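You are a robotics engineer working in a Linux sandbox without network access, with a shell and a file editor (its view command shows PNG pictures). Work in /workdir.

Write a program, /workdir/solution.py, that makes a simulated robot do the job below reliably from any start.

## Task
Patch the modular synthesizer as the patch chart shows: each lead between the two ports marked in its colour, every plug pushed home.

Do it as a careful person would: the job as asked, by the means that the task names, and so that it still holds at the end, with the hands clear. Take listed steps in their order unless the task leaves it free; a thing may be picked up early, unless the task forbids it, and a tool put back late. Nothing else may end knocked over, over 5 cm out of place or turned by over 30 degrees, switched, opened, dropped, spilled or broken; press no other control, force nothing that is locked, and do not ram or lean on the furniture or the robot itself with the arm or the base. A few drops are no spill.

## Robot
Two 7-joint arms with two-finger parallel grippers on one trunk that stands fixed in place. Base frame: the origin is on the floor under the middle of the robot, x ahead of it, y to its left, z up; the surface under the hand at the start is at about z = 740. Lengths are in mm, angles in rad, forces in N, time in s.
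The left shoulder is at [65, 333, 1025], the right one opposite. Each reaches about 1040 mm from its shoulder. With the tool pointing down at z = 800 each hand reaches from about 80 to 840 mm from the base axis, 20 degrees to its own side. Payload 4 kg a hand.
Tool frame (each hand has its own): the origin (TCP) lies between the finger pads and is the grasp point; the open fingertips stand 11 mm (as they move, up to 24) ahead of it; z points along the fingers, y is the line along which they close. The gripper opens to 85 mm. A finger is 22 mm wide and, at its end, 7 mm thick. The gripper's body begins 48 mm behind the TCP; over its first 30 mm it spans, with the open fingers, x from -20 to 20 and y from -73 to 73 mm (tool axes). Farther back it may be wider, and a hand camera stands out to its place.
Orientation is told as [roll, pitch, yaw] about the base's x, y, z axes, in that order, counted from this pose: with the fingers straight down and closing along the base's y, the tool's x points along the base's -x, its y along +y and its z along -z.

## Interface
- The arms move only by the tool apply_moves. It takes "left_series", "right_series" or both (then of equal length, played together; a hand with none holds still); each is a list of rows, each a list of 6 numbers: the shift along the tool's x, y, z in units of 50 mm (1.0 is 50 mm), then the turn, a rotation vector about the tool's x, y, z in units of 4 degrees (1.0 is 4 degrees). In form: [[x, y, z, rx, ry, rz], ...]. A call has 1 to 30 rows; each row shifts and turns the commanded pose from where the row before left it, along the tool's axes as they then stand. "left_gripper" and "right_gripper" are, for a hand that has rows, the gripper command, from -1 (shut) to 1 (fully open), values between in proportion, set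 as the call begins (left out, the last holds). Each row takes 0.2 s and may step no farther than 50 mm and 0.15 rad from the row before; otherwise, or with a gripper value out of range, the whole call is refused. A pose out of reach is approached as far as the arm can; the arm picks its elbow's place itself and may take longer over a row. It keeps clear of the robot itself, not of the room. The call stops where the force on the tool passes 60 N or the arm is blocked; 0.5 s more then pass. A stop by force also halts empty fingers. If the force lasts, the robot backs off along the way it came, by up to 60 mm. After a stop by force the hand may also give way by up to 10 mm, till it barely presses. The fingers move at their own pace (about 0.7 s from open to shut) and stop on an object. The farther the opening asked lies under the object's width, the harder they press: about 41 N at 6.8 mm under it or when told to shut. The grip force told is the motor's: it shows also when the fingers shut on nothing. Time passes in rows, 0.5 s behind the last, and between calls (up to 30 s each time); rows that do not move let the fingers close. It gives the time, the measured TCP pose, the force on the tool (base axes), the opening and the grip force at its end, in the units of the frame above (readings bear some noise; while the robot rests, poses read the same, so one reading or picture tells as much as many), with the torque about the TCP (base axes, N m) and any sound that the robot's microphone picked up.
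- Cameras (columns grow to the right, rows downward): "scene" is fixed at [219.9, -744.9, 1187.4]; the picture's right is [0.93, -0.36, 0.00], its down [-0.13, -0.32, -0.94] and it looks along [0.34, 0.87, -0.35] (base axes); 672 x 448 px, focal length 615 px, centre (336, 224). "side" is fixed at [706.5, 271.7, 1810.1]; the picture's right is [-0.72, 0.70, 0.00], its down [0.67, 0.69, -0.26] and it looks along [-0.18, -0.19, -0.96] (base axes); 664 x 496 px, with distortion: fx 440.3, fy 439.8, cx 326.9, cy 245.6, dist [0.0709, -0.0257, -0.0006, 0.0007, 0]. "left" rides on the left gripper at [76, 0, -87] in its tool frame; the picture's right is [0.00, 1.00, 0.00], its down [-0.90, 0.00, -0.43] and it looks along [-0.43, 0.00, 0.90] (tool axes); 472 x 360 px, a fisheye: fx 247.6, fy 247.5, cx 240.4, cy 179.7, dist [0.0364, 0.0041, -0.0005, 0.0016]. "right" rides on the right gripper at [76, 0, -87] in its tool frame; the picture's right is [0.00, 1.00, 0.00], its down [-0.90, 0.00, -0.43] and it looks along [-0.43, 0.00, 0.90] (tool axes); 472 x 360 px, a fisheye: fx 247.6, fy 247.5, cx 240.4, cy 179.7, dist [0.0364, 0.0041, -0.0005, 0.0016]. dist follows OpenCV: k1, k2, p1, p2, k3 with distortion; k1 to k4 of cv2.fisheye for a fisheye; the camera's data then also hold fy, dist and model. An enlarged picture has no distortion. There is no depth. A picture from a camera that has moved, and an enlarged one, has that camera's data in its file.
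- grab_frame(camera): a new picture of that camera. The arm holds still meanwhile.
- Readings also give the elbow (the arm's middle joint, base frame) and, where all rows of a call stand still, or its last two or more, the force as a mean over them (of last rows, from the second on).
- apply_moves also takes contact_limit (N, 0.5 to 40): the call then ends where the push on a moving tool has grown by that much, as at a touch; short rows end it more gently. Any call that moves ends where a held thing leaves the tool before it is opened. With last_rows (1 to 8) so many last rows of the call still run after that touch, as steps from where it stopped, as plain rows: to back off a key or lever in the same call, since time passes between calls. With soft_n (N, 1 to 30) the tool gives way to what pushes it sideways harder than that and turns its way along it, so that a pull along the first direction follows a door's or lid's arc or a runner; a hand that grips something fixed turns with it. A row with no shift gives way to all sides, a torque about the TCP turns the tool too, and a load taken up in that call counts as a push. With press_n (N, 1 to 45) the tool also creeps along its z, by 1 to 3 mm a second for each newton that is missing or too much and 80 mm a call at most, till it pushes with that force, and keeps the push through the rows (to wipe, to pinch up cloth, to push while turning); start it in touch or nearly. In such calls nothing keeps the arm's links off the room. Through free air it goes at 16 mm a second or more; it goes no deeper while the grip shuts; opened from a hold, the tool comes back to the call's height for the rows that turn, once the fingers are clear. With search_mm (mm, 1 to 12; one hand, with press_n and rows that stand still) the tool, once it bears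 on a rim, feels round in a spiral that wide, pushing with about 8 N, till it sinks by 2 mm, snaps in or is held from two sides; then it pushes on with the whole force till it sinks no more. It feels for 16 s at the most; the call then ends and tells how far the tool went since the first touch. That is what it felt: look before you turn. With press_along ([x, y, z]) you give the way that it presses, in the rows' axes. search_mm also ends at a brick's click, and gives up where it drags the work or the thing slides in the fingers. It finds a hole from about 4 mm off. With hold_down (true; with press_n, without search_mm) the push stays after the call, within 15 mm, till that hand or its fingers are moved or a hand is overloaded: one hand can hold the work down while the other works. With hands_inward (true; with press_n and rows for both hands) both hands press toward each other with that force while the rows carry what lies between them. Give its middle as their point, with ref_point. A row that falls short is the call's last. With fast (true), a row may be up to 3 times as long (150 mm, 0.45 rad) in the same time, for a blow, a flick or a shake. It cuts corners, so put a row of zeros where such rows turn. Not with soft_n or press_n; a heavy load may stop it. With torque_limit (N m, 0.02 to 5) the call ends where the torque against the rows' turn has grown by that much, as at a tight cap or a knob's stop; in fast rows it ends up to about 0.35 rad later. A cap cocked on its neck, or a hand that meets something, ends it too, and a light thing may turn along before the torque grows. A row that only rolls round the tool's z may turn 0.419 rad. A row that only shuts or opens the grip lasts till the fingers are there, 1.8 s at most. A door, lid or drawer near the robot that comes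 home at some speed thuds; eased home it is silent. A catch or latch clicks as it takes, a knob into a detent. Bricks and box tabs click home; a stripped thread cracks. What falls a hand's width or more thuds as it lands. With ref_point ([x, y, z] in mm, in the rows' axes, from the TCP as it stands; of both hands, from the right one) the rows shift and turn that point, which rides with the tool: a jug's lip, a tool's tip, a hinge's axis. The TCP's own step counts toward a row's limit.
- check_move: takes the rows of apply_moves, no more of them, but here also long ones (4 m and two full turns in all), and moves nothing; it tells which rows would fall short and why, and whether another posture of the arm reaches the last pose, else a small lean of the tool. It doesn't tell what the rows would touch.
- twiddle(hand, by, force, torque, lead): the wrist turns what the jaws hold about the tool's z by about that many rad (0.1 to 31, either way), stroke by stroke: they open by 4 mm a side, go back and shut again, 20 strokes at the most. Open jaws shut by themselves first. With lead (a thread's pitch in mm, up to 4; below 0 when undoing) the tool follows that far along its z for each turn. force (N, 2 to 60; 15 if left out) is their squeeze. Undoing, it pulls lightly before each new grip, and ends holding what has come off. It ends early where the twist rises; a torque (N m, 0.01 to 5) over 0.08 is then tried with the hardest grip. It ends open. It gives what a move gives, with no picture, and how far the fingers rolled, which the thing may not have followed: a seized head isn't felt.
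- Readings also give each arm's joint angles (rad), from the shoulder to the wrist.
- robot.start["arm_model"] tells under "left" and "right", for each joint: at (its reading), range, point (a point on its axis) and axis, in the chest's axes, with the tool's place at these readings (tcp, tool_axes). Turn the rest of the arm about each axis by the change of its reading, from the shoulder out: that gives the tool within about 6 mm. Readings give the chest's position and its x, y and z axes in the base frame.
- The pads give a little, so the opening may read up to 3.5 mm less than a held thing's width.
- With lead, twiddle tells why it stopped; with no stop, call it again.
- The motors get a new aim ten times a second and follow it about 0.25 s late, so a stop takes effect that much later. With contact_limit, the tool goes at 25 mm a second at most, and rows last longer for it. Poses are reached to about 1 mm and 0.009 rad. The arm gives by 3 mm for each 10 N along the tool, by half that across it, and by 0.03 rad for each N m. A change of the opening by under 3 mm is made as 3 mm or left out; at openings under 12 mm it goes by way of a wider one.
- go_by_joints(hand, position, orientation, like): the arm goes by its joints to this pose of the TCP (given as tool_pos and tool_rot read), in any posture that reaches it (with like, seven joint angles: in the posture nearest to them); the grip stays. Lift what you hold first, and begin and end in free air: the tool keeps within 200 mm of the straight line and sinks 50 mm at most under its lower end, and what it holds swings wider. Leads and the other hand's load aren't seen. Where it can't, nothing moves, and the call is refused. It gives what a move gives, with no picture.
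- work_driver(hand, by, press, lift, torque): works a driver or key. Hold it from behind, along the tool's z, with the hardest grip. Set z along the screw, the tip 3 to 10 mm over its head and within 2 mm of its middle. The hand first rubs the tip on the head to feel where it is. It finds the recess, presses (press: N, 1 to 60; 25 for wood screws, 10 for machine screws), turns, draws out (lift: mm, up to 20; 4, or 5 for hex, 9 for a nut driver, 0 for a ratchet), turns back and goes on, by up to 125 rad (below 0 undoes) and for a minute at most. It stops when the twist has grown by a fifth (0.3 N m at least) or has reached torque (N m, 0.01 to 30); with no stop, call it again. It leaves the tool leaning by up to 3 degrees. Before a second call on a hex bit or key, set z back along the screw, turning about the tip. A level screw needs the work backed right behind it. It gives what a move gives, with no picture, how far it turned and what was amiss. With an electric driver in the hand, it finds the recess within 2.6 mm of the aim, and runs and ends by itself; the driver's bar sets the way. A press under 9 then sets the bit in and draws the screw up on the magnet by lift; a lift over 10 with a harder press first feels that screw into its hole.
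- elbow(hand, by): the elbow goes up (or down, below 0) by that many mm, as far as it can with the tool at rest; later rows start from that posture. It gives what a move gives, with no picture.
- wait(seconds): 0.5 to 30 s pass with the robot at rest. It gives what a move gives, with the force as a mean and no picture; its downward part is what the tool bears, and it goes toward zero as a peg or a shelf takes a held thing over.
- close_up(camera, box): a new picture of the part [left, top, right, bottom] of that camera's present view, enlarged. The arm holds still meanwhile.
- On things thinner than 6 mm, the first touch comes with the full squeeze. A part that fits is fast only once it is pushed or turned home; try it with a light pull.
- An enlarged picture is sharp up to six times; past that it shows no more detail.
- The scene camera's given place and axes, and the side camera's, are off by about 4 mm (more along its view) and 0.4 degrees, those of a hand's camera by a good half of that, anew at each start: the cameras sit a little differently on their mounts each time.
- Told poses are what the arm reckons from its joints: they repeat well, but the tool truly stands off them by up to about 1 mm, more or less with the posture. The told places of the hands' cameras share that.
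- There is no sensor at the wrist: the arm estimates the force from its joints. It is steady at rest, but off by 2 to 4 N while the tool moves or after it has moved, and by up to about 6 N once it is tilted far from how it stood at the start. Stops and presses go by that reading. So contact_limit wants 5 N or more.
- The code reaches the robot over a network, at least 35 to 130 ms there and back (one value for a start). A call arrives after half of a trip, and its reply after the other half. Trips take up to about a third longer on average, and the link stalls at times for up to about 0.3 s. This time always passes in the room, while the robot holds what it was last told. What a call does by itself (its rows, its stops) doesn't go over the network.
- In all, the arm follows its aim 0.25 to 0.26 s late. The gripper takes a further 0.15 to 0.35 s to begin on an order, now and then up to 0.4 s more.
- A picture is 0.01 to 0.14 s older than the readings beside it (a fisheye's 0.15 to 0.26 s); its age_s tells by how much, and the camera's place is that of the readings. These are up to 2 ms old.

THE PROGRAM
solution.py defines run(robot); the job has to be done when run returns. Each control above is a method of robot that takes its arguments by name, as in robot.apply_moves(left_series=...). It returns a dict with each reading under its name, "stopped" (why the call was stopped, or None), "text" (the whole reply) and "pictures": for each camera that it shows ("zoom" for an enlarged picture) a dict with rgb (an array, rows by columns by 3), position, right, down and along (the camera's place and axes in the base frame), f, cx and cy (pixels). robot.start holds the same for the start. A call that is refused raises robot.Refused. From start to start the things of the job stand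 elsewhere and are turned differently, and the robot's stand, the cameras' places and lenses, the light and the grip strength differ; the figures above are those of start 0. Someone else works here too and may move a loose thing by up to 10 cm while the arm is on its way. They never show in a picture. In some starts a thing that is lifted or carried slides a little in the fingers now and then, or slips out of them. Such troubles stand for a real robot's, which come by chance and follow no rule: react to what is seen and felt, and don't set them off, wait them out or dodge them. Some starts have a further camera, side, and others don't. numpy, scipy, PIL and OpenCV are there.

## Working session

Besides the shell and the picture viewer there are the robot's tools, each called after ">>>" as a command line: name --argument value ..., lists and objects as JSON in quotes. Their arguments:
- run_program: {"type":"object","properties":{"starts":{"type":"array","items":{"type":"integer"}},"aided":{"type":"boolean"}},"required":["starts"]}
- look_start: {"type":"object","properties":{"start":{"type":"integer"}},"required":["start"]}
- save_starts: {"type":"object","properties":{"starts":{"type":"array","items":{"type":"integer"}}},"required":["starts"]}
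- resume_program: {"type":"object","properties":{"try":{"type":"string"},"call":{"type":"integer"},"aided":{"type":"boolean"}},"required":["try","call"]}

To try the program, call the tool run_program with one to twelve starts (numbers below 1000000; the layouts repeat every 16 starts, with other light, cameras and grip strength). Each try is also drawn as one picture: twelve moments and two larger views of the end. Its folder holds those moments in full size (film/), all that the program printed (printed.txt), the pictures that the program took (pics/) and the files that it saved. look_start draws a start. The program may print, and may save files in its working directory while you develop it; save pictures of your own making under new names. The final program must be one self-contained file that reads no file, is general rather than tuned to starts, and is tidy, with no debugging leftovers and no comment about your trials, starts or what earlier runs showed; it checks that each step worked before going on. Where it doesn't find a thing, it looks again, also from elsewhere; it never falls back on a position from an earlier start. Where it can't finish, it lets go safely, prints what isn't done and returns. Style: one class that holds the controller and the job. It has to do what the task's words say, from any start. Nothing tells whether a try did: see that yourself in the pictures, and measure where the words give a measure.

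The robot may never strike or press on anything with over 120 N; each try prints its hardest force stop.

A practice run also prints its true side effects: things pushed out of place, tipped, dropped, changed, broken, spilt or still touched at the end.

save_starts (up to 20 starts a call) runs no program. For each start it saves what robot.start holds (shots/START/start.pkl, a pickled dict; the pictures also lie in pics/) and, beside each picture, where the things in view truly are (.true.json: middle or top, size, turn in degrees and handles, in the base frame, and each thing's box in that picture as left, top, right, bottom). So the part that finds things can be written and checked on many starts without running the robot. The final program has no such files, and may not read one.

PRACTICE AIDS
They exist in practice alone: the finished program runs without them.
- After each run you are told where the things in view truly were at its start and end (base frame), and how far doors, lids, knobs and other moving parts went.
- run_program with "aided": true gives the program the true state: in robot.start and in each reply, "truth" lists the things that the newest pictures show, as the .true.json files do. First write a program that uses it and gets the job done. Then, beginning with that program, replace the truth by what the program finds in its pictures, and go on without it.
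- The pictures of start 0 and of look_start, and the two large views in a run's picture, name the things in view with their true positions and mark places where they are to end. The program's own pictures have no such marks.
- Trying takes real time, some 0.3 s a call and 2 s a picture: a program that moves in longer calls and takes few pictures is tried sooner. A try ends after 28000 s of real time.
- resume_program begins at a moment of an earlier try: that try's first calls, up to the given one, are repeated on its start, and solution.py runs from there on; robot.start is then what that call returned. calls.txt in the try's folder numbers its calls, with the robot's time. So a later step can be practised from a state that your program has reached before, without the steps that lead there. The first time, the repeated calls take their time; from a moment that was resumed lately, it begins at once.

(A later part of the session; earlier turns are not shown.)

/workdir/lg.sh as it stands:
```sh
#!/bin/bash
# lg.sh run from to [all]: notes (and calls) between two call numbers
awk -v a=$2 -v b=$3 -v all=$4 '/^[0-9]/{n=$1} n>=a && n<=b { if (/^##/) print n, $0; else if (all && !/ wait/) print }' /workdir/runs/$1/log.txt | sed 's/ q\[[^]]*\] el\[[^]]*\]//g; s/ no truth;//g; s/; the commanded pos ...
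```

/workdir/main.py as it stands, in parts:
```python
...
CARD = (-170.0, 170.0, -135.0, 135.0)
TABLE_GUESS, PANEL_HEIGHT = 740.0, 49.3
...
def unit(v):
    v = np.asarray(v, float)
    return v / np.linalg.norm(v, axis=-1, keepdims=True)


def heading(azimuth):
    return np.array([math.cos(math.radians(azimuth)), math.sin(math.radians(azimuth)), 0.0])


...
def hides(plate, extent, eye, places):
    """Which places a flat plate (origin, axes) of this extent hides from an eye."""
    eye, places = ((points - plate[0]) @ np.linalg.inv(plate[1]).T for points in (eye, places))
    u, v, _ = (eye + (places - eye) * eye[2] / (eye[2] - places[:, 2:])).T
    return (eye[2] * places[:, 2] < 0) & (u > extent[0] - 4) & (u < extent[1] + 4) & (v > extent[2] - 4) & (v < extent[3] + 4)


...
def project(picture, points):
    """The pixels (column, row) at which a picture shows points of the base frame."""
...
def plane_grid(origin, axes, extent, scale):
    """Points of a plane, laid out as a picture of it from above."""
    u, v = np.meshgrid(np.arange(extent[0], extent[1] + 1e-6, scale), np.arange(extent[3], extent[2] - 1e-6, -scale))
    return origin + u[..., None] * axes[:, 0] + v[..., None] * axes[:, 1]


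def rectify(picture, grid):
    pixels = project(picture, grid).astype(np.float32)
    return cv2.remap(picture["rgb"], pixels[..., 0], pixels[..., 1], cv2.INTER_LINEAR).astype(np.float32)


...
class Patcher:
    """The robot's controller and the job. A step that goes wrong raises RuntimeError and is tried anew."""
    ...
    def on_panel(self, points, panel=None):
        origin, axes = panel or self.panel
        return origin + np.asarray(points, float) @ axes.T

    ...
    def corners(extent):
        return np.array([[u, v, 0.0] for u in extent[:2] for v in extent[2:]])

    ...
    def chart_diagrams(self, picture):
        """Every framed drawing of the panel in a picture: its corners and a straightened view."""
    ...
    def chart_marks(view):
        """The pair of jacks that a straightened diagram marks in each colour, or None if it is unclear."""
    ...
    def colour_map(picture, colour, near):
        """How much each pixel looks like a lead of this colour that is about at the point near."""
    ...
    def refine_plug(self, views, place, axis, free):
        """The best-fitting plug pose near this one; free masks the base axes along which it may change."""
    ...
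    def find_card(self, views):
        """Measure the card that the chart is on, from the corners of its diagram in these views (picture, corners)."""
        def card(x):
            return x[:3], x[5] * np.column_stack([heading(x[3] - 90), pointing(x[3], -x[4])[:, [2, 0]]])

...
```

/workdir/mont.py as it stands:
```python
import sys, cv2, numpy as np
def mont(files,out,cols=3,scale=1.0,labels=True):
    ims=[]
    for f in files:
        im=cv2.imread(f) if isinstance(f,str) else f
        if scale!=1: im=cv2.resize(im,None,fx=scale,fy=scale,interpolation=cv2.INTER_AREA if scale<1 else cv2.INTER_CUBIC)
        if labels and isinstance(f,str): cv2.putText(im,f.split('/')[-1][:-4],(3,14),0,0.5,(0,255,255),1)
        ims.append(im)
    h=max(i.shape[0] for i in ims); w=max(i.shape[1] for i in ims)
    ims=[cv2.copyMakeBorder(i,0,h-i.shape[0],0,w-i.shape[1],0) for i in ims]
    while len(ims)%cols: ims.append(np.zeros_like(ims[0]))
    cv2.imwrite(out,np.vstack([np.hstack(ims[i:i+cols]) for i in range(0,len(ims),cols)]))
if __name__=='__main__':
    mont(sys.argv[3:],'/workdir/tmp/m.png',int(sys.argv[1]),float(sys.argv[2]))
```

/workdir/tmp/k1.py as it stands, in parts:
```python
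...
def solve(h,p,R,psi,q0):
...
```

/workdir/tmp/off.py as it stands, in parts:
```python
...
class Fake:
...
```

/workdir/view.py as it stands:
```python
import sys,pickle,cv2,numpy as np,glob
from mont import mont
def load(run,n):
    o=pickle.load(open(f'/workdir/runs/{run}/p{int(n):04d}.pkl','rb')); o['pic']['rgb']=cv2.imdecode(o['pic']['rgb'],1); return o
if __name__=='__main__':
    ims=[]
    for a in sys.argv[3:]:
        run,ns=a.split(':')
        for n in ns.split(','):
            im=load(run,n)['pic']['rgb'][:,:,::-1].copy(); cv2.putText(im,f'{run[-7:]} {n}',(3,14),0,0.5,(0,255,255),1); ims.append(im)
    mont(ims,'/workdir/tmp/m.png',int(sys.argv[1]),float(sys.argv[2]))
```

```bash
cd /workdir && ./lg.sh 039_start6004 415 480 all | cut -c1-150 | grep -v standing; python3 view.py 2 1.3 039_start6004:615,616,618,33
```

```text
415 t791 go_by |l n0 [399.8  55.2 905. ] w8.8 F[-1. -1.  0.] 
415 STEP orange {'upright', 'upright'}
416 t793 apply |l n7 [450.1  74.8 955.6] w8.8 F[-0. -1. -0.] |r n7 [450.1 -75.3 955.4] w8.8 F[ 1. -1. -1.] 
417 t795 go_by |r n0 [503.3 -77.4 923.9] w8.8 F[ 1. -3. -1.] 
418 t798 go_by |l n0 [493.4  79.  925.1] w8.8 F[-0. -1.  1.] 
419 t800 go_by |r n0 [557.4 -78.9 893.8] w8.8 F[ 2. -2. -1.] 
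420 t804 go_by |l n0 [537.1  84.  893.7] w8.8 F[0. 2. 2.] 
421 close_up 'left'
421 register left (3, 2) 2.9 [620.1  67.1 790. ] [-0.3 -0.1]
422 t805 go_by |l n0 [578.   75.1 859.3] w8.8 F[-1.  1.  0.] 
422 azimuth -10
423 t807 apply |l n4 [607.4  69.8 860.4] w8.8 F[-1. -1.  1.] 
424 close_up 'left'
424 ahead orange 0.25
425 t808 apply |l n3 [608.6  70.  842.2] w8.8 F[-0. -1.  1.] 
426 t812 apply |l n5 [607.1  69.5 817.5] w8.8 F[-0.  0.  4.] the left tool went since the first touch: [-1.3, 0.5, -13.8] / heard: snap / stopped in r
427 press 30 search True off [-0.4 -0.1 -2.3]
428 t815 apply |l n5 [606.6  69.7 817.2] w8.8 F[-2.  2. 19.] 
429 t817 apply |l n5 [606.8  69.6 817.3] w8.8 F[-3.  2. 13.] 
430 t818 apply |l n1 [606.8  69.6 817.3] w20.0 F[-1.  0.  3.] 
431 t820 apply |l n4 [577.1  75.3 853.8] w20.0 F[ 0.  1. -1.] 
432 t821 go_by |l n0 [538.7  83.3 894.9] w20.0 F[ 2.  0. -1.] 
433 close_up 'left'
433 STEP orange {-, 'upright'}
434 t825 go_by |l n0 [516.9 141.9 938.9] w20.0 F[ 1. -0.  1.] 
435 t828 go_by |l n0 [495.  200.2 982.1] w20.0 F[ 1. -1.  1.] 
436 t833 go_by |l n0 [ 449.7  316.9 1070.1] w20.0 F[ 0. -1. -0.] 
437 t835 go_by |r n0 [616.4 -28.8 894.6] w8.8 F[ 2. -3. -1.] 
438 close_up 'right'
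438 register right (4, 0) 2.1 [684.3  19.1 788.9] [-0.1 -0.1]
439 t836 go_by |r n0 [648.9  -4.9 858.2] w8.8 F[ 1. -2. -1.] 
439 azimuth 35
440 t837 apply |r n4 [673.6  11.8 859. ] w8.8 F[ 1. -2. -0.] 
441 close_up 'right'
441 ahead orange 0.75
442 t839 apply |r n3 [674.   12.1 841.3] w8.8 F[ 2. -2.  1.] 
443 t844 apply |r n5 [673.   11.4 816.2] w8.8 F[ 2. -2.  0.] the right tool went since the first touch: [-1.2, -0.3, -13.4] / heard: snap / stopped in
444 press 30 search True off [-0.7 -0.5 -2.5]
445 t847 apply |r n5 [672.5  11.1 815.9] w8.8 F[-1. -2. 14.] 
446 t848 apply |r n5 [672.5  11.1 815.9] w8.8 F[ 0. -2. 12.] 
447 t850 apply |r n1 [671.6  13.  816.1] w19.6 F[ 2.  1. -0.] 
448 t851 apply |r n4 [648.4  -8.8 847.3] w19.6 F[ 2. -2. -0.] 
449 t852 go_by |r n0 [648.6  -4.9 858.9] w19.6 F[ 0. -3. -1.] 
450 t853 go_by |r n0 [615.5 -27.5 893.9] w19.6 F[ 1. -2. -1.] 
451 close_up 'right'
451 STEP green {-, -}
452 t857 go_by |r n0 [ 557.5 -111.   956.1] w19.6 F[ 2. -2. -2.] 
453 t858 go_by |r n0 [ 532.5 -145.7  981.7] w19.6 F[ 0. -2. -1.] 
454 t862 go_by |r n0 [ 449.7 -264.8 1070.2] w19.6 F[-0. -0.  0.] 
455 t872 go_by |r n0 [ 499.2  -10.6 1029.4] w19.6 F[-1. -1.  1.] 
456 close_up 'right'
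456 TROUBLE the green lead is no longer where it was
456 STEP green {-, -}
457 t883 go_by |r n0 [ 449.6 -264.6 1069.9] w19.6 F[-0.  0. -2.] 
458 t885 go_by |l n0 [ 632.2  367.1 1019.9] w20.0 F[-1. -1. -0.] 
459 grab_frame 'left'}
459 wall 496.5717011128376 405.0 card [870.8  34.5 883.1]
460 t888 go_by |l n0 [ 449.6  316.5 1070.1] w20.0 F[2. 0. 1.] 
461 t890 go_by |r n0 [ 632.2 -173.6 1019.7] w19.6 F[-0. -1. -1.] 
462 grab_frame 'right'}
462 lying green 290 0.77 [683.2 -93.3 745.2]
463 close_up 'right'
463 lying green 60 0.93 [683.1 -94.7 745.2]
464 t905 go_by |r n0 [ 682.6  -94.9 1030.1] w19.6 F[-0. -2. -1.] 
465 close_up 'right'
465 lying green 100 0.85 [683.4 -94.  745.2]
465 grasp c31.4 NO behind 0.0 [683.4 -94. ] lean[  8. -18.]
465 TROUBLE the green lead lay out of the fingers' reach
465 STEP green {-, -}
466 t920 go_by |r n0 [ 450.  -265.1 1070.1] w19.6 F[ 1. -1. -1.] 
467 t922 go_by |l n0 [ 632.2  367.2 1019.5] w20.0 F[ 1. -0.  1.] 
468 grab_frame 'left'}
468 wall 496.5717011128376 405.0 card [870.8  34.5 883.1]
469 t925 go_by |l n0 [ 449.3  316.5 1070.2] w20.0 F[ 1.  1. -0.] 
470 t927 go_by |r n0 [ 632.  -173.7 1019.6] w19.6 F[ 0. -0. -1.] 
471 grab_frame 'right'}
471 lying green 290 0.78 [682.9 -93.5 745.2]
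472 close_up 'right'
472 lying green 60 0.94 [683.  -94.6 745.2]
473 t942 go_by |r n0 [ 683.1  -94.9 1030.1] w19.6 F[-1. -1. -1.] 
474 close_up 'right'
474 lying green 100 0.85 [683.3 -93.9 745.2]
474 grasp c37.8 NO behind 0.0 [683.3 -93.9] lean[  8. -18.]
474 TROUBLE the green lead lay out of the fingers' reach
474 STEP green {-, -}
475 t957 go_by |r n0 [ 450.1 -264.4 1070.3] w19.6 F[-0. -0.  1.] 
476 t959 go_by |l n0 [ 632.2  367.2 1019.9] w20.0 F[-0.  0.  1.] 
477 grab_frame 'left'}
477 wall 496.5717011128376 405.0 card [870.8  34.5 883.1]
478 t962 go_by |l n0 [ 449.6  316.3 1069.9] w20.0 F[1. 0. 1.] 
479 t964 go_by |r n0 [ 632.5 -173.3 1019.5] w19.6 F[-1. -2.  1.] 
480 grab_frame 'right'}
480 lying green 290 0.75 [682.8 -94.  745.2]
```

View /workdir/tmp/m.png

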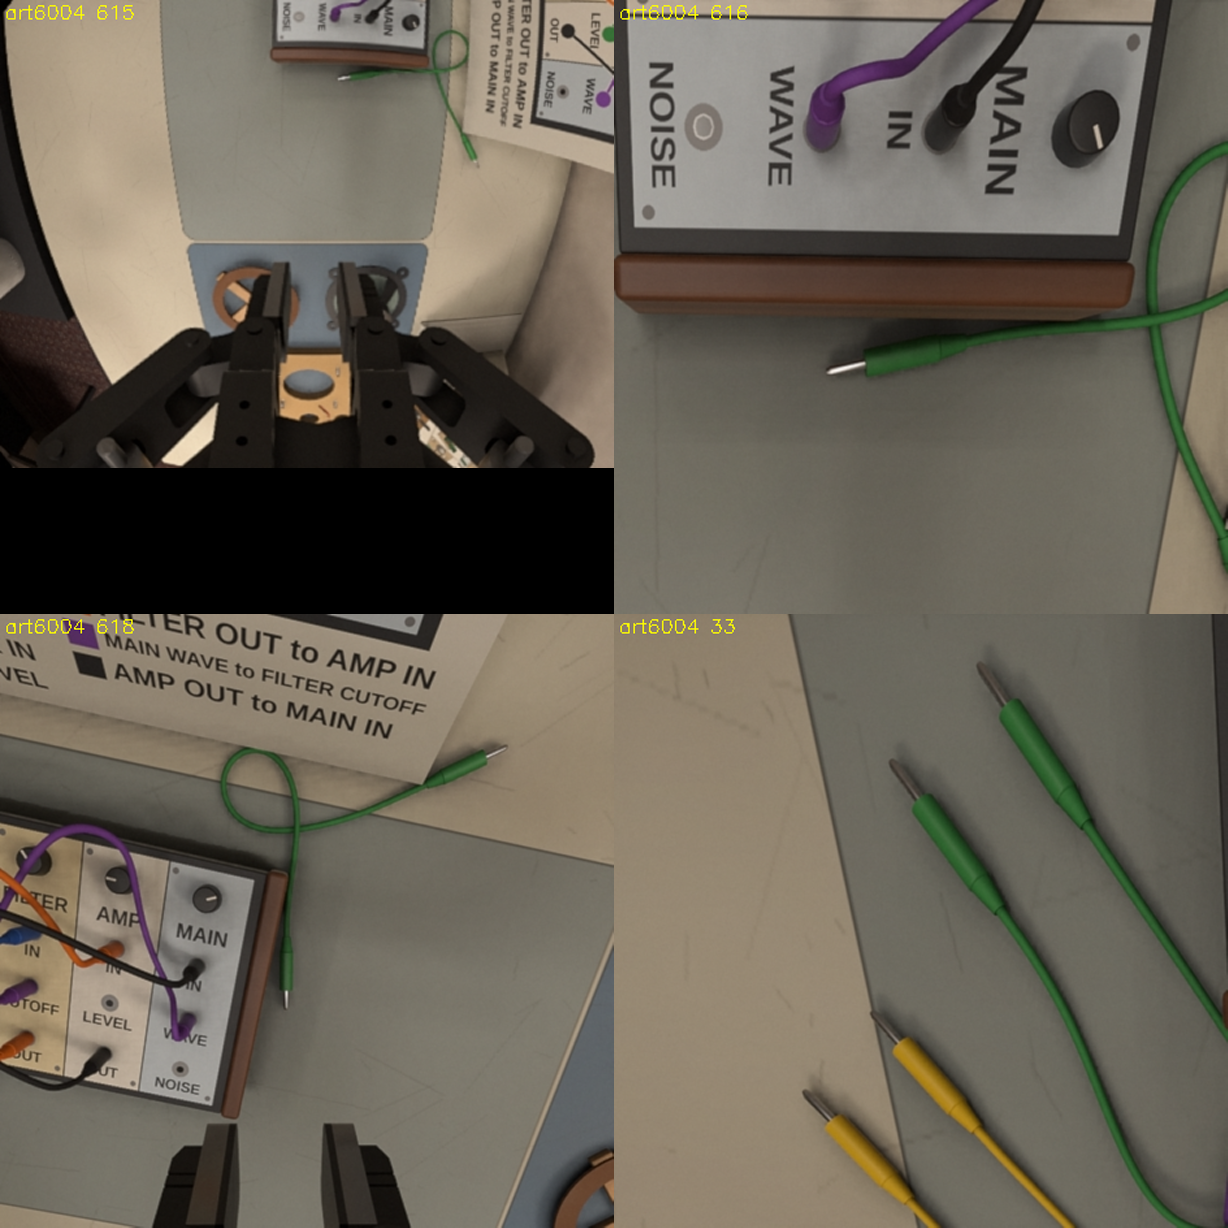

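```bash
cd /workdir/tmp && cat off.py; cat > g1.py <<'EOF'
from off import *
sys.path.insert(0,'/workdir')
from view import load
run='039_start6004'
P=Patcher(Fake()); 
o=load(run,615); P.panel=o['panel']; P.table=P.panel[0][2]-PANEL_HEIGHT; P.wall=497
views=[]
for n in (16,19):
    pic=load(run,n)['pic']
    for quad,view in P.chart_diagrams(pic): views.append((pic,quad))
P.find_card(views); print(P.card[0], np.linalg.norm(P.card[1],axis=0)); print(P.on_panel(P.corners(CARD),P.card))
ims=[]
for n in (615,618,16):
    pic=load(run,n)['pic']; im=pic['rgb'][:,:,::-1].copy()
    g=plane_grid(*P.card,CARD,5.0); e=np.vstack([g[0],g[-1],g[:,0],g[:,-1]])
    for p in project(pic,e): cv2.circle(im,tuple(int(v) for v in p),1,(0,0,255),-1)
    ims.append(im)
    print(n,hides(P.card,CARD,pic['position'],np.array([[822,-164,745.]])))
from mont import mont
mont(ims,'/workdir/tmp/m.png',3,1.0)
pic=load(run,615)['pic']
view=pic,P.colour_map(pic,'green',np.array([632,-175,745.]))
print(P.refine_plug([view],np.array([820,-162,745.]),heading(-36),np.array([1,1,0])))
EOF
python3 g1.py
```

```text
import sys,pickle,time,math; sys.path.insert(0,'/workdir')
import numpy as np, cv2
np.set_printoptions(suppress=True,linewidth=200)
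from main import *
from mont import mont
class Fake:
    def __init__(s): s.start=pickle.load(open('/workdir/shots/0/start.pkl','rb')); s.Refused=ValueError
def L(i,n): return pickle.load(open(f'/workdir/data/{i}/{n}.pkl','rb'))
[870.70976623  34.56261692 883.21117159] [1.21164888 1.21164888 1.21164888]
[[ 788.00434423  239.87305075  741.11500058]
 [ 950.04426113  241.1990101  1025.3073426 ]
 [ 791.37527133 -172.07377626  741.11500058]
 [ 953.41518823 -170.74781691 1025.3073426 ]]
615 [ True]
618 [ True]
16 [ True]
(np.float64(0.6043414161680024), array([ 822.26804727, -158.10420058,  745.        ]), array([ 0.56995905, -0.8216731 ,  0.        ]))
```

View /workdir/tmp/m.png

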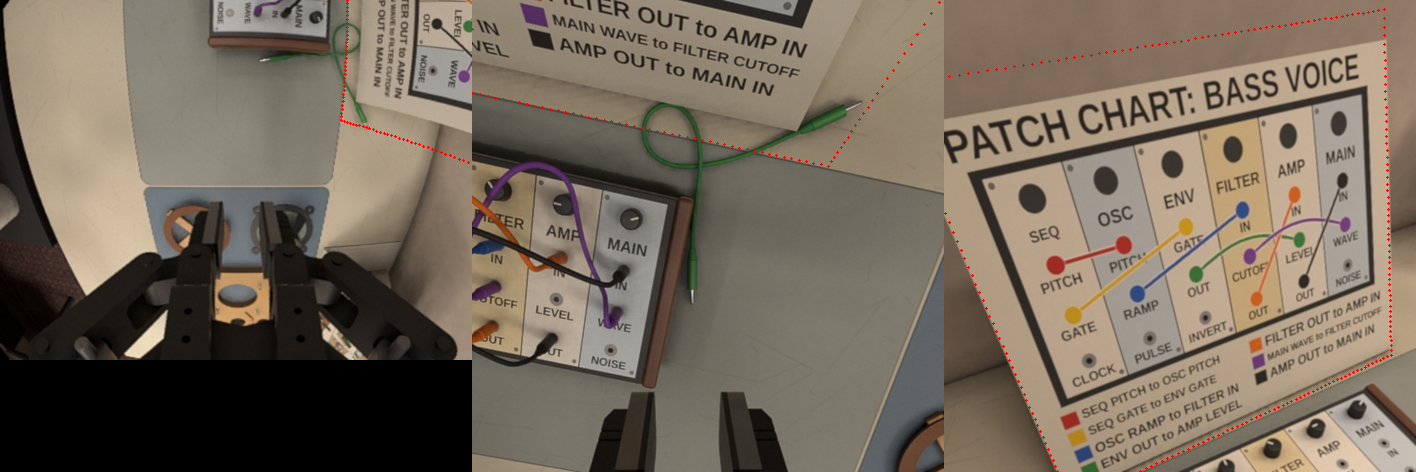

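```bash
cd /workdir/tmp && cat > g2.py <<'EOF'
from off import *
sys.path.insert(0,'/workdir')
from view import load
import glob,os,re
ims=[]
for run in ['039_start6004','039_start6000','039_start6005','039_start6007','039_start6009','039_start6010','039_start6012','039_start6006']:
    P=Patcher(Fake())
    ns=sorted(int(os.path.basename(f)[1:5]) for f in glob.glob(f'/workdir/runs/{run}/p0*.pkl'))
    o=load(run,ns[12]); P.panel=o['panel']; P.table=P.panel[0][2]-PANEL_HEIGHT
    views=[]
    for n in ns[4:10]:
        pic=load(run,n)['pic']
        if pic.get('model')!='fisheye':
            for quad,view in P.chart_diagrams(pic):
                if P.chart_marks(view): views.append((pic,quad))
    P.find_card(views); a=P.card[1]; print(run,len(views),P.card[0].round(), np.linalg.norm(a,axis=0)[0].round(3), np.degrees(np.arcsin(a[2,1]/np.linalg.norm(a[:,1]))).round(1), (P.card[0]-P.panel[0]).round())
    im=rectify(views[0][0],plane_grid(*P.card,(-200,200,-160,160),1.0)).astype(np.uint8)[:,:,::-1].copy()
    for u in range(-200,201,20): cv2.line(im,(u+200,155),(u+200,165),(0,0,255),1)
    for v in range(-160,161,20): cv2.line(im,(195,160-v),(205,160-v),(0,0,255),1)
    cv2.rectangle(im,(30,25),(370,295),(0,255,0),1)
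    ims.append(im)
from mont import mont
mont(ims[:6],'/workdir/tmp/m.png',3,1.1)
def ray(pic,px):
    f=lambda d: project(pic,pic['position']+100*(pic['along']+d[0]*pic['right']+d[1]*pic['down']))-px
    d=least_squares(f,[0,0]).x; return pic['position'],unit(pic['along']+d[0]*pic['right']+d[1]*pic['down'])
run='039_start6004'
R=[ray(load(run,n)['pic'],np.array(p)) for n,p in ((618,(326,130)),(615,(358,104)),(16,(441,350)))]
A=sum(np.eye(3)-np.outer(d,d) for _,d in R); b=sum((np.eye(3)-np.outer(d,d))@o for o,d in R); x=np.linalg.solve(A,b); print(x,[np.linalg.norm(np.cross(x-o,d)) for o,d in R])
EOF
python3 g2.py
```

```text
039_start6004 2 [871.  34. 883.] 1.212 60.3 [217. -56.  93.]
039_start6000 2 [857.  98. 882.] 1.211 60.2 [283.   1.  93.]
039_start6005 2 [826.  12. 880.] 1.217 59.9 [211. -80.  92.]
039_start6007 2 [844.  47. 882.] 1.22 60.0 [269. -50.  92.]
039_start6009 2 [918. 142. 880.] 1.212 59.5 [232. -43.  91.]
039_start6010 2 [924.  96. 883.] 1.211 60.7 [224.   7.  93.]
039_start6012 2 [890.  77. 881.] 1.225 59.5 [268. -53.  92.]
039_start6006 2 [917.  81. 881.] 1.204 60.5 [267. -24.  92.]
[ 799.1100491  -140.06387734  768.37705503] [np.float64(9.40199391890645), np.float64(4.235674068541403), np.float64(13.22440182415033)]
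```

View /workdir/tmp/m.png

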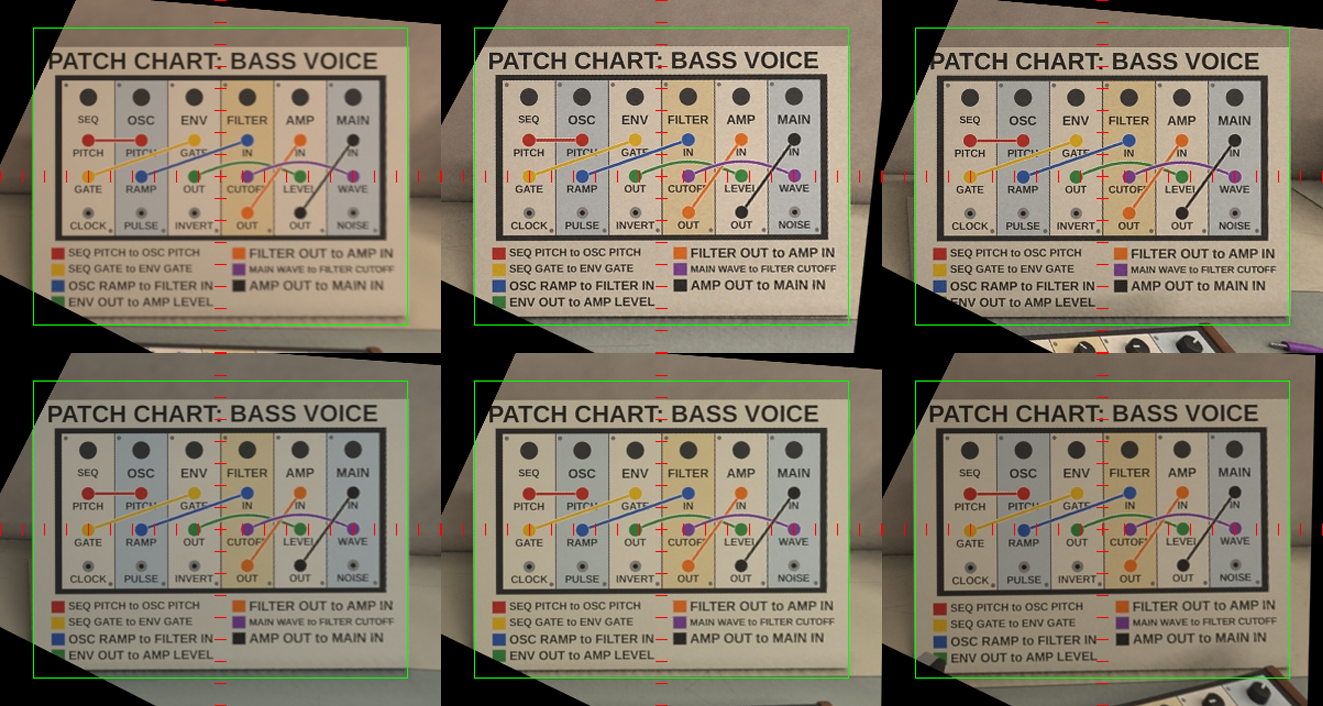

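```bash
cd /workdir && ls runs/039_start6004/film | head -20; python3 - <<'EOF'
import cv2,glob,numpy as np
from mont import mont
f=sorted(glob.glob('/workdir/runs/039_start6004/film/*'))
ims=[cv2.imread(x) for x in f]
print([i.shape for i in ims][:3])
sel=[ims[k][150:420,330:672] for k in (0,5,6,7,8,11)]
mont(sel,'/workdir/tmp/m.png',3,1.3)
EOF
```

```text
00_0s.png
01_52s.png
02_110s.png
03_155s.png
04_220s.png
05_346s.png
06_485s.png
07_746s.png
08_872s.png
09_1043s.png
10_1288s.png
11_1451s.png
[(400, 640, 3), (400, 640, 3), (400, 640, 3)]
```

View /workdir/tmp/m.png

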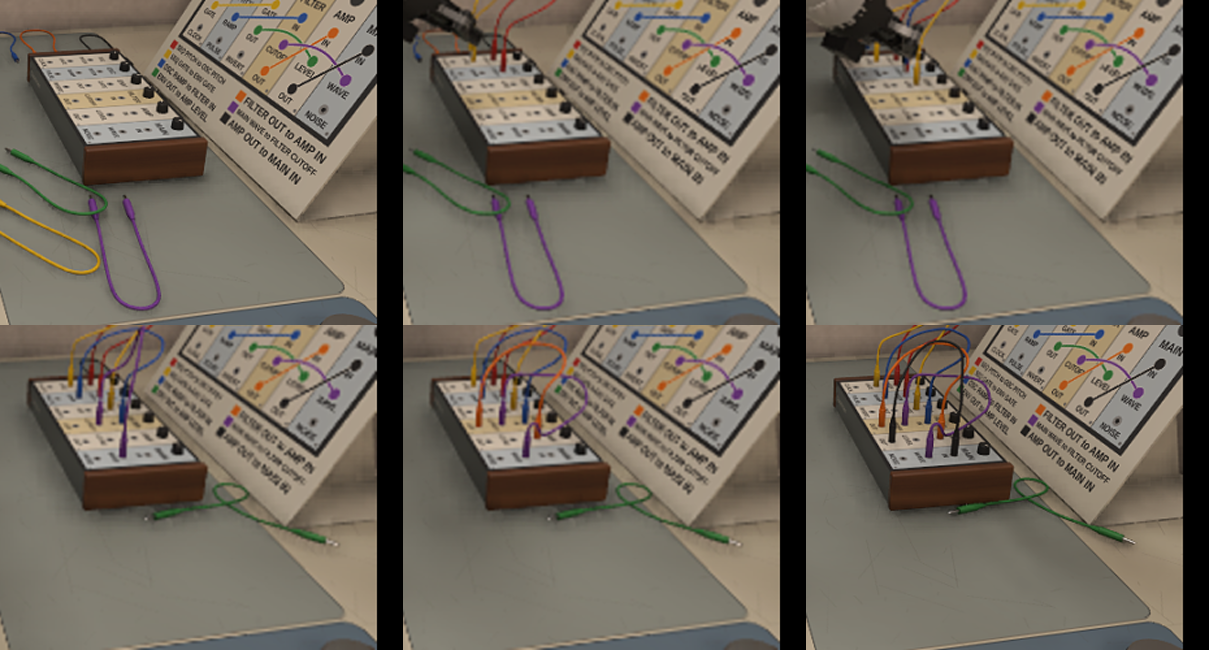

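```bash
cd /workdir && ./lg.sh 039_start6004 279 345 all | cut -c1-140 | grep -v standing; python3 view.py 4 0.62 039_start6004:$(ls runs/039_start6004/p0*.pkl | sed 's/.*p0*//; s/.pkl//' | awk '$1>280 && $1<370' | head -12 | paste -sd,)
```

```text
279 t529 apply |r n5 [672.   66.1 817.4] w8.8 F[-1. -2.  2.] the right tool went since the first touch: [-1.3, -0.8, -13.9] / heard: snap / 
280 press 30 search True off [-0.  -0.7 -1.3]
281 t532 apply |r n5 [671.5  65.7 816.8] w8.8 F[-1. -4. 14.] 
282 t533 apply |r n5 [671.6  65.7 816.9] w8.8 F[-1. -3. 11.] 
283 t535 apply |r n1 [671.6  65.7 816.7] w19.6 F[ 1. -2. -1.] 
284 t536 apply |r n4 [640.9  62.4 849.2] w19.6 F[ 2. -2. -0.] 
285 t538 go_by |r n0 [602.6  54.8 893.8] w19.6 F[ 2. -1. -0.] 
286 close_up 'right'
286 STEP purple {-, -}
287 t542 go_by |r n0 [576.1  -1.3 924.8] w19.6 F[ 2. -2. -1.] 
288 t546 go_by |r n0 [549.4 -57.  955.9] w19.6 F[ 2. -2. -1.] 
289 t548 go_by |r n0 [ 526.2 -105.4  982.5] w19.6 F[ 0. -1. -0.] 
290 t552 go_by |r n0 [ 449.7 -264.8 1070.3] w19.6 F[ 0. -1. -1.] 
291 t561 go_by |r n0 [ 588.7 -116.8 1029.7] w19.6 F[ 1. -1.  0.] 
292 close_up 'right'
292 lying purple 100 0.85 [ 627.8 -123.3  745.2] 0.76 [ 588.5 -116.3  745.2]
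292 grasp c0.7 behind 0.0 [ 627.8 -123.3] lean[0. 0.]
293 t563 apply |r n6 [ 627.3 -123.1  866.7] w19.6 F[-0. -1.  0.] 
294 close_up 'right'
294 lying purple 20 0.90 [ 627.3 -122.8  745.2]
294 grasp c6.7 behind 0.0 [ 627.3 -122.8] lean[0. 0.]
295 t565 apply |r n4 [ 627.1 -122.6  817. ] w19.6 F[ 1. -1.  1.] 
296 t568 apply |r n11 [ 627.1 -122.4  772.5] w19.6 F[ 0. -1. -1.] 
297 t569 apply |r n17 [ 626.5 -121.2  769.3] w16.8 F[ 0. -1. -0.] stopped in row 6 (right hand): the force on the tool changed by as much as
298 t571 apply |r n15 [ 627.4 -122.6  764.5] w16.8 F[-0. -1.  2.] stopped in row 7 (right hand): the force on the tool changed by as much as
299 t573 apply |r n11 [ 627.4 -122.5  764.5] w16.8 F[-0. -2.  2.] stopped in row 4 (right hand): the force on the tool changed by as much as
300 t574 apply |r n2 [ 627.3 -121.8  766.5] w16.8 F[-0. -2.  0.] 
300 touch -0.3
301 t575 apply |r n1 [ 627.2 -122.2  766.4] w8.8 F[-0. -1.  0.] 
302 t578 apply |r n8 [ 627.2 -122.1  826.6] w8.8 F[ 0. -1. -1.] 
303 t581 apply |r n16 [ 628.3 -123.7 1164.2] w8.8 F[-1. -1. -0.] 
304 t584 go_by |r n0 [ 420.2 -122.  1164.4] w8.8 F[ 0. -0. -1.] 
304 STEP purple {-, 'across'}
305 t593 go_by |r n0 [ 400.6  -85.1 1164.8] w8.8 F[-0.  0.  0.] 
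306 t597 go_by |l n0 [400.6 145.2 935.2] w19.6 F[-0. -0.  0.] 
307 t598 apply |l n4 [354.3 102.8 870. ] w39.6 F[-0.  0. -0.] 
308 close_up 'left'
309 t600 apply |l n4 [445.4 102.8 869.4] w39.6 F[-1.  0.  0.] 
310 close_up 'left'
310 dangling [404.4  -7.7 868.8] lean [ 2.4 -2.2] 0.81 no truth
311 t602 go_by |l n0 [402.9  39.5 907.7] w39.6 F[0. 0. 1.] 
312 close_up 'left'
313 t604 apply |l n6 [403.4   4.9 885.4] w39.6 F[-1.  0.  1.] 
314 t605 apply |l n1 [403.4   4.9 885.4] w8.8 F[-1.  0.  1.] 
315 t606 go_by |l n0 [400.3  54.7 905.1] w8.8 F[-1. -0.  0.] 
315 STEP purple {'upright', 'across'}
316 t608 apply |l n8 [ 399.5   59.  1005. ] w8.8 F[-1. -1.  0.] |r n8 [ 399.2 -125.5 1015.4] w8.8 F[ 0. -1.  1.] 
317 t611 apply |l n9 [ 400.7   57.8 1075.3] w8.8 F[-1. -0. -1.] |r n9 [400.1 -27.8 881.6] w8.8 F[ 0. -0. -1.] 
318 t612 apply |r n1 [400.  -27.9 881.5] w39.6 F[ 0. -0. -1.] 
319 t614 apply |r n6 [ 399.4 -104.8  889.8] w39.6 F[ 1.  0. -1.] 
320 STEP purple {'upright', -}
321 t618 apply |r n3 [ 355.5 -103.7  870.7] w39.6 F[-1. -1. -0.] 
322 close_up 'right'
323 t619 apply |r n4 [ 445.  -103.1  869.4] w39.6 F[-0. -1. -2.] 
324 close_up 'right'
324 dangling [408.   -4.1 863.6] lean [-0.7  3.5] 0.86 no truth
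325 t621 go_by |r n0 [408.8 -51.5 901. ] w39.6 F[ 0. -2. -1.] 
326 close_up 'right'
327 t623 apply |r n6 [408.  -17.6 879.7] w39.6 F[ 1. -0. -0.] 
328 t625 apply |r n1 [408.2 -17.6 879.9] w8.8 F[ 1. -0. -1.] 
329 t626 go_by |r n0 [400.2 -54.6 905.6] w8.8 F[2. 0. 0.] 
329 STEP purple {'upright', 'upright'}
330 t628 apply |l n7 [449.4  75.3 954.3] w8.8 F[-1. -1.  2.] |r n7 [449.3 -75.3 954.2] w8.8 F[ 1. -2. -1.] 
331 t630 go_by |r n0 [496.4 -76.9 933.4] w8.8 F[ 1. -1. -1.] 
332 t632 go_by |l n0 [490.1  78.6 934.1] w8.8 F[-1. -1.  0.] 
333 t634 go_by |r n0 [544.1 -77.5 914.1] w8.8 F[ 1. -2. -2.] 
334 t636 go_by |l n0 [529.6  81.  914.1] w8.8 F[1. 0. 2.] 
335 t638 go_by |r n0 [591.2 -78.7 893.5] w8.8 F[-0. -3. -1.] 
336 t640 go_by |l n0 [570.3  83.9 894.3] w8.8 F[0. 0. 1.] 
337 close_up 'left'
337 register left (3, 1) 3.5 [653.2  66.2 789.8] [-0.3 -0.1]
338 t642 go_by |l n0 [611.2  74.5 859.4] w8.8 F[-1. -0.  1.] 
338 azimuth -10
339 t643 apply |l n4 [640.1  68.6 859.6] w8.8 F[-1.  1.  0.] 
340 close_up 'left'
340 ahead purple -0.25
341 t644 apply |l n3 [641.6  68.5 841.6] w8.8 F[-1. -0.  2.] 
342 t649 apply |l n5 [640.6  69.1 818.9] w8.8 F[ 0. -0.  2.] the left tool went since the first touch: [-1.1, 0.6, -14.1] / heard: snap / st
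343 press 30 search True off [ 0.2  0.4 -0.7]
344 t652 apply |l n5 [640.1  69.4 818.4] w8.8 F[-3.  1. 18.] 
345 t653 apply |l n5 [640.3  69.3 818.5] w8.8 F[-2.  0. 13.] Traceback (most recent call last):
  File "/workdir/view.py", line 10, in <module>
    im=load(run,n)['pic']['rgb'][:,:,::-1].copy(); cv2.putText(im,f'{run[-7:]} {n}',(3,14),0,0.5,(0,255,255),1); ims.append(im)
       ~~~~^^^^^^^
  File "/workdir/view.py", line 4, in load
    o=pickle.load(open(f'/workdir/runs/{run}/p{int(n):04d}.pkl','rb')); o['pic']['rgb']=cv2.imdecode(o['pic']['rgb'],1); return o
                                               ~~~^^^
ValueError: invalid literal for int() with base 10: ''
```

View /workdir/tmp/m.png

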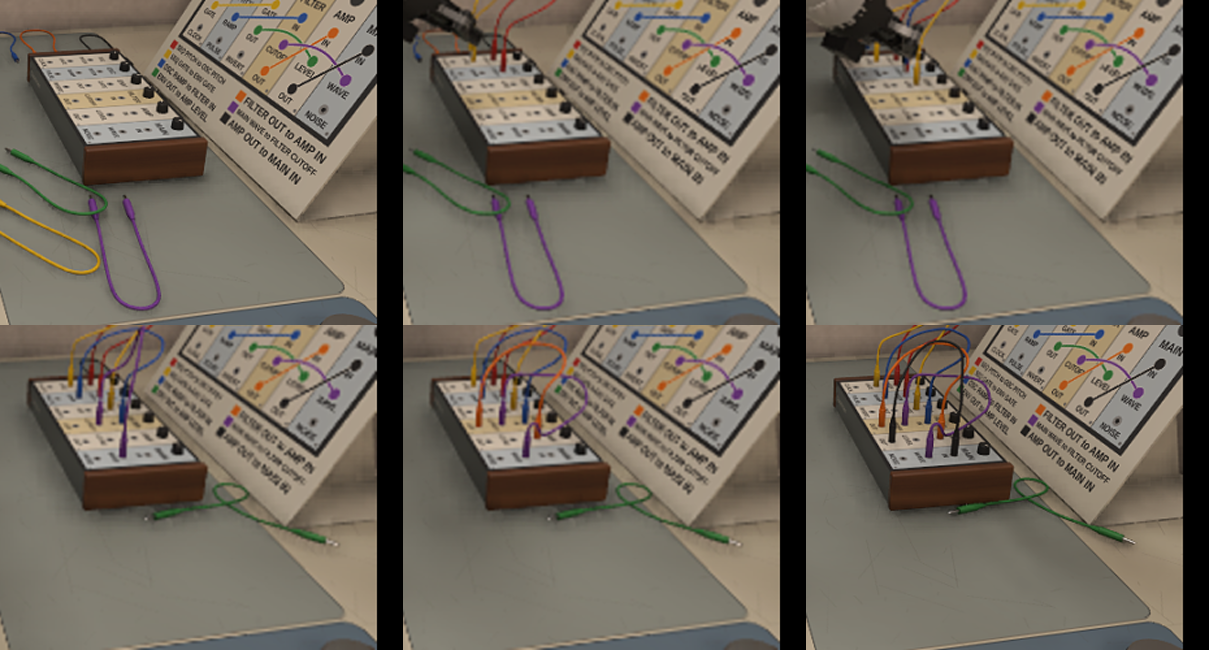

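```bash
cd /workdir && python3 view.py 3 0.7 039_start6004:292,294,308,310,322,337
```

```text
(no output)
```

View /workdir/tmp/m.png

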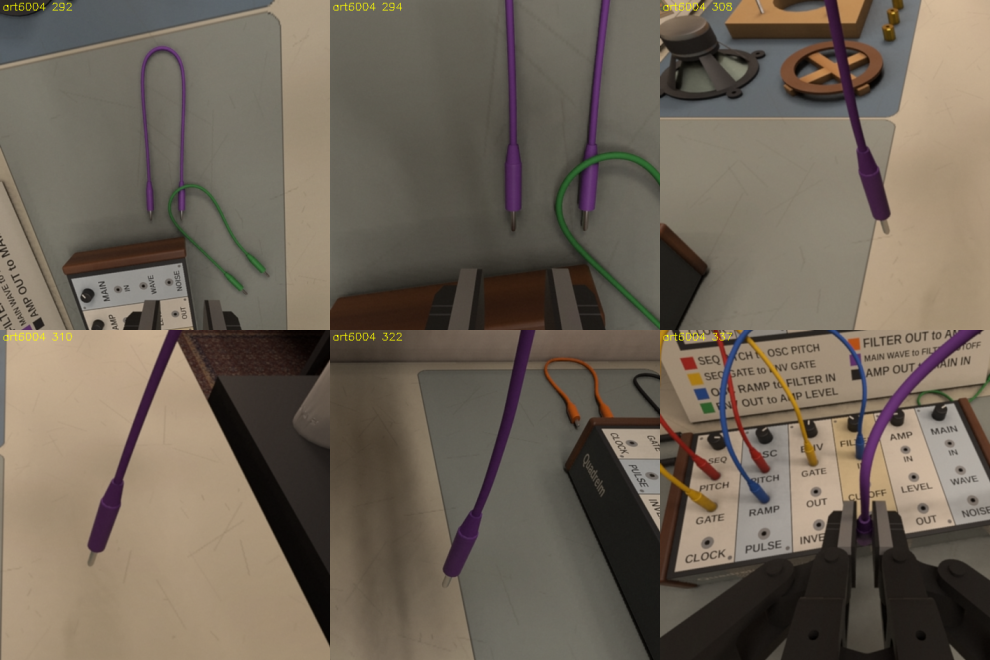

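```bash
cd /workdir && ./lg.sh 039_start6004 481 497 all | cut -c1-170; for r in 6012 6022 6006 6010; do echo == $r; ./lg.sh 039_start$r 0 2000 | grep -B4 -A1 TROUBLE | grep -v "standing\|wall" | cut -c1-130; done
```

```text
481 close_up 'right'
481 lying green 60 0.93 [683.  -95.  745.2]
482 t979 go_by |r n0 [ 682.6  -94.7 1029.6] w19.6 F[ 0. -1. -1.] 
483 close_up 'right'
483 lying green 100 0.85 [683.5 -94.1 745.2]
483 grasp c43.2 behind 0.0 [683.5 -94.1] lean[  8. -18.]
484 t981 apply |r n7 [ 679.9 -110.8  957.9] w19.6 F[-0. -2. -2.] 
485 t998 go_by |r n0 [ 674.8 -134.1  859.6] w19.6 F[ 0. -1. -1.] 
486 close_up 'right'
486 lying green 20 0.90 [681.7 -95.7 745.2]
486 grasp c48.0 behind 0.0 [681.7 -95.7] lean[  8. -18.]
487 t1000 apply |r n4 [ 680.  -102.5  814.9] w19.6 F[-0.  0. -1.] 
488 t1002 apply |r n9 [ 680.3 -102.1  779.2] w19.6 F[ 2. -1.  0.] 
489 t1005 apply |r n17 [ 680.  -102.5  768.4] w19.6 F[ 0. -2.  1.] stopped in row 12 (right hand): the force on the tool changed by as much as was ask
490 t1007 apply |r n9 [ 680.  -102.9  768.4] w19.6 F[-1. -1.  1.] stopped in row 5 (right hand): the force on the tool changed by as much as was asked
491 t1008 apply |r n2 [ 680.3 -102.3  768.5] w19.6 F[-0. -1.  0.] 
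491 touch -1.6
492 t1009 apply |r n1 [ 681.4 -103.   771.7] w0.0 F[-1. -2.  4.] 
493 t1011 apply |r n1 [ 681.3 -103.1  771.8] w20.0 F[-0. -1.  0.] 
493 TROUBLE the green lead on the table was missed
493 STEP green {-, -}
494 t1012 apply |r n4 [ 679.1 -102.4  822.5] w20.0 F[ 0. -1. -1.] 
495 t1015 apply |r n12 [ 682.8 -100.7 1029.5] w20.0 F[ 1. -2. -0.] 
496 t1021 go_by |r n0 [ 449.6 -265.1 1070. ] w20.0 F[-0. -1. -1.] 
497 t1023 go_by |l n0 [ 632.3  366.8 1019.4] w20.0 F[-0. -1.  1.] 
== 6012
508 ahead green -1.5
511 press 30 search True off [ 1.3 -0.1 -0.8]
517 STEP black {-, -}
523 TROUBLE the black lead is no longer where it was
523 STEP black {-, -}
--
528 lying black 60 0.82 [473.4 533.5 744.5]
530 lying black 100 0.52 [483.4 531.7 744.5]
530 grasp c172.7 NO behind 0.0 [483.4 531.7] lean[-23. -18.]
542 touch -1.6
544 TROUBLE the black lead lay out of the fingers' reach
544 STEP black {-, -}
--
568 lying black 60 0.68 [550.6 541.5 744.5] 0.61 [565.5 542.5 744.5]
570 lying black 100 0.56 [451.2 532.9 744.5] 0.54 [577.9 542.5 744.5]
570 grasp c150.4 NO behind 100.0 [670.2 521.3] lean[-23. -14.]
582 touch -1.4
584 TROUBLE the black lead lay out of the fingers' reach
584 STEP black {-, -}
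--
590 lying black 60 0.77 [759.5 399.8 744.5]
591 lying black 60 0.81 [467.2 517.6 744.5]
593 lying black 100 0.58 [761.  399.3 744.5]
593 grasp c1.2 behind 0.0 [761.  399.3] lean[ 0. -0.]
595 TROUBLE the black lead is no longer where it was
595 STEP black {-, -}
--
600 lying black 60 0.77 [759.7 399.7 744.5]
601 lying black 60 0.80 [467.3 517.6 744.5]
603 lying black 100 0.55 [761.4 399.2 744.5]
603 grasp c8.0 behind 0.0 [761.4 399.2] lean[0. 0.]
605 TROUBLE the black lead is no longer where it was
605 STEP black {-, -}
--
611 lying black 60 0.81 [467.4 517.7 744.5]
613 lying black 100 0.67 [466.7 517.5 744.5]
613 grasp c51.7 NO behind 0.0 [466.7 517.5] lean[-23. -18.]
625 touch -1.7
627 TROUBLE the black lead lay out of the fingers' reach
== 6022
525 ahead green -0.75
528 press 30 search True off [ 1.  -0.4 -0.8]
534 STEP black {-, -}
540 TROUBLE the black lead is no longer where it was
540 STEP black {-, -}
--
544 lying black 60 0.61 [697.4 476.4 745.4]
546 lying black 100 0.63 [681.8 477.6 745.4]
546 grasp c153.6 NO behind 0.0 [681.8 477.6] lean[-16. -19.]
558 touch -2.0
560 TROUBLE the black lead lay out of the fingers' reach
560 STEP black {-, -}
--
582 lying black 60 0.85 [874.8 472.3 745.4]
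584 lying black 100 0.60 [546.8 472.3 745.4] 0.48 [561.7 471.8 745.4]
584 grasp c108.9 NO behind 0.0 [561.7 471.8] lean[-23. -18.]
596 touch -1.9
598 TROUBLE the black lead lay out of the fingers' reach
598 STEP black {-, -}
--
619 lying black 60 0.70 [789.5 469.8 745.4]
621 lying black 100 0.65 [469.  477.1 745.4]
621 grasp c106.9 NO behind 0.0 [469.  477.1] lean[-23. -18.]
633 touch -2.0
635 TROUBLE the black lead lay out of the fingers' reach
635 STEP black {-, -}
--
641 lying black 60 0.64 [712.1 468.7 745.4] 0.57 [694.2 468.7 745.4]
643 lying black 100 0.58 [712.8 469.2 745.4]
643 grasp c90.7 NO behind 0.0 [712.8 469.2] lean[ 8. 19.]
655 touch -2.1
657 TROUBLE the black lead lay out of the fingers' reach
657 STEP black {-, -}
== 6006
376 dangling [402.1  -8.6 876.8] lean [ -0.6 -15.8] 0.93 no truth
383 STEP orange {'across', 'upright'}
388 STEP orange {-, 'upright'}
392 dangling [363.2 -11.1 857.6] lean [15.3 24.3] 0.89 no truth
392 TROUBLE the orange plug hangs out of the fingers' reach
392 STEP orange {-, 'upright'}
396 dangling [363.5 -10.8 857.4] lean [15.5 24.7] 0.89 no truth
396 TROUBLE the orange plug hangs out of the fingers' reach
396 STEP orange {-, 'upright'}
407 dangling [361.6  -8.4 857.7] lean [14.4 25. ] 0.89 no truth
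407 TROUBLE the orange plug hangs out of the fingers' reach
407 STEP orange {-, 'upright'}
411 dangling [361.3  -9.3 856.7] lean [13.7 22. ] 0.88 no truth
411 TROUBLE the orange plug hangs out of the fingers' reach
411 STEP orange {-, 'upright'}
423 touch 13.5
425 STEP orange {-, -}
427 TROUBLE the orange lead is no longer where it was
427 STEP orange {-, -}
--
579 ahead green 0.5
582 press 30 search True off [-0.1  0.2 -0.8]
588 STEP black {-, -}
594 TROUBLE the black lead is no longer where it was
594 STEP black {-, -}
== 6010
451 touch 0.4
455 STEP green {-, 'across'}
461 dangling [386.5  -5.  869.7] lean [-2.8 -2.6] 0.79 no truth
466 STEP green {'upright', 'across'}
468 TROUBLE the lead slipped out of the right hand
468 STEP green {'upright', -}
```

```bash
cd /workdir && ./lg.sh 039_start6022 534 690 all | grep -v "standing\|wall\|go_by" | cut -c1-120 | grep "close_up\|grab\|lying\|grasp\|touch" | grep -v lying; python3 view.py 4 0.75 039_start6022:543,548,581,586,618,623,640,645
```

```text
534 close_up 'right'
540 close_up 'left'
543 grab_frame 'left'}
544 close_up 'left'
546 close_up 'left'
546 grasp c153.6 NO behind 0.0 [681.8 477.6] lean[-16. -19.]
548 close_up 'left'
558 touch -2.0
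565 grab_frame 'left'}
566 close_up 'left'
569 grab_frame 'right'}
570 close_up 'right'
573 grab_frame 'left'}
576 grab_frame 'right'}
577 close_up 'right'
580 grab_frame 'left'}
581 close_up 'left'
582 close_up 'left'
584 close_up 'left'
584 grasp c108.9 NO behind 0.0 [561.7 471.8] lean[-23. -18.]
586 close_up 'left'
596 touch -1.9
603 grab_frame 'left'}
606 grab_frame 'right'}
607 close_up 'right'
610 grab_frame 'left'}
613 grab_frame 'right'}
614 close_up 'right'
617 grab_frame 'left'}
618 close_up 'left'
619 close_up 'left'
621 close_up 'left'
621 grasp c106.9 NO behind 0.0 [469.  477.1] lean[-23. -18.]
623 close_up 'left'
633 touch -2.0
640 grab_frame 'left'}
641 close_up 'left'
643 close_up 'left'
643 grasp c90.7 NO behind 0.0 [712.8 469.2] lean[ 8. 19.]
645 close_up 'left'
655 touch -2.1
662 grab_frame 'left'}
663 close_up 'left'
664 close_up 'left'
666 close_up 'left'
666 grasp c3.5 behind 0.0 [702.9 308.2] lean[-16.  -8.]
668 close_up 'left'
668 grasp c9.4 behind 0.0 [703.2 308.4] lean[-23.  -4.]
673 touch -0.9
681 close_up 'right'
683 close_up 'right'
685 close_up 'right'
```

```bash
cd /workdir && python3 view.py 3 0.9 039_start6022:543,548,565,586,603,623,640,645,662
```

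```text
(no output)
```

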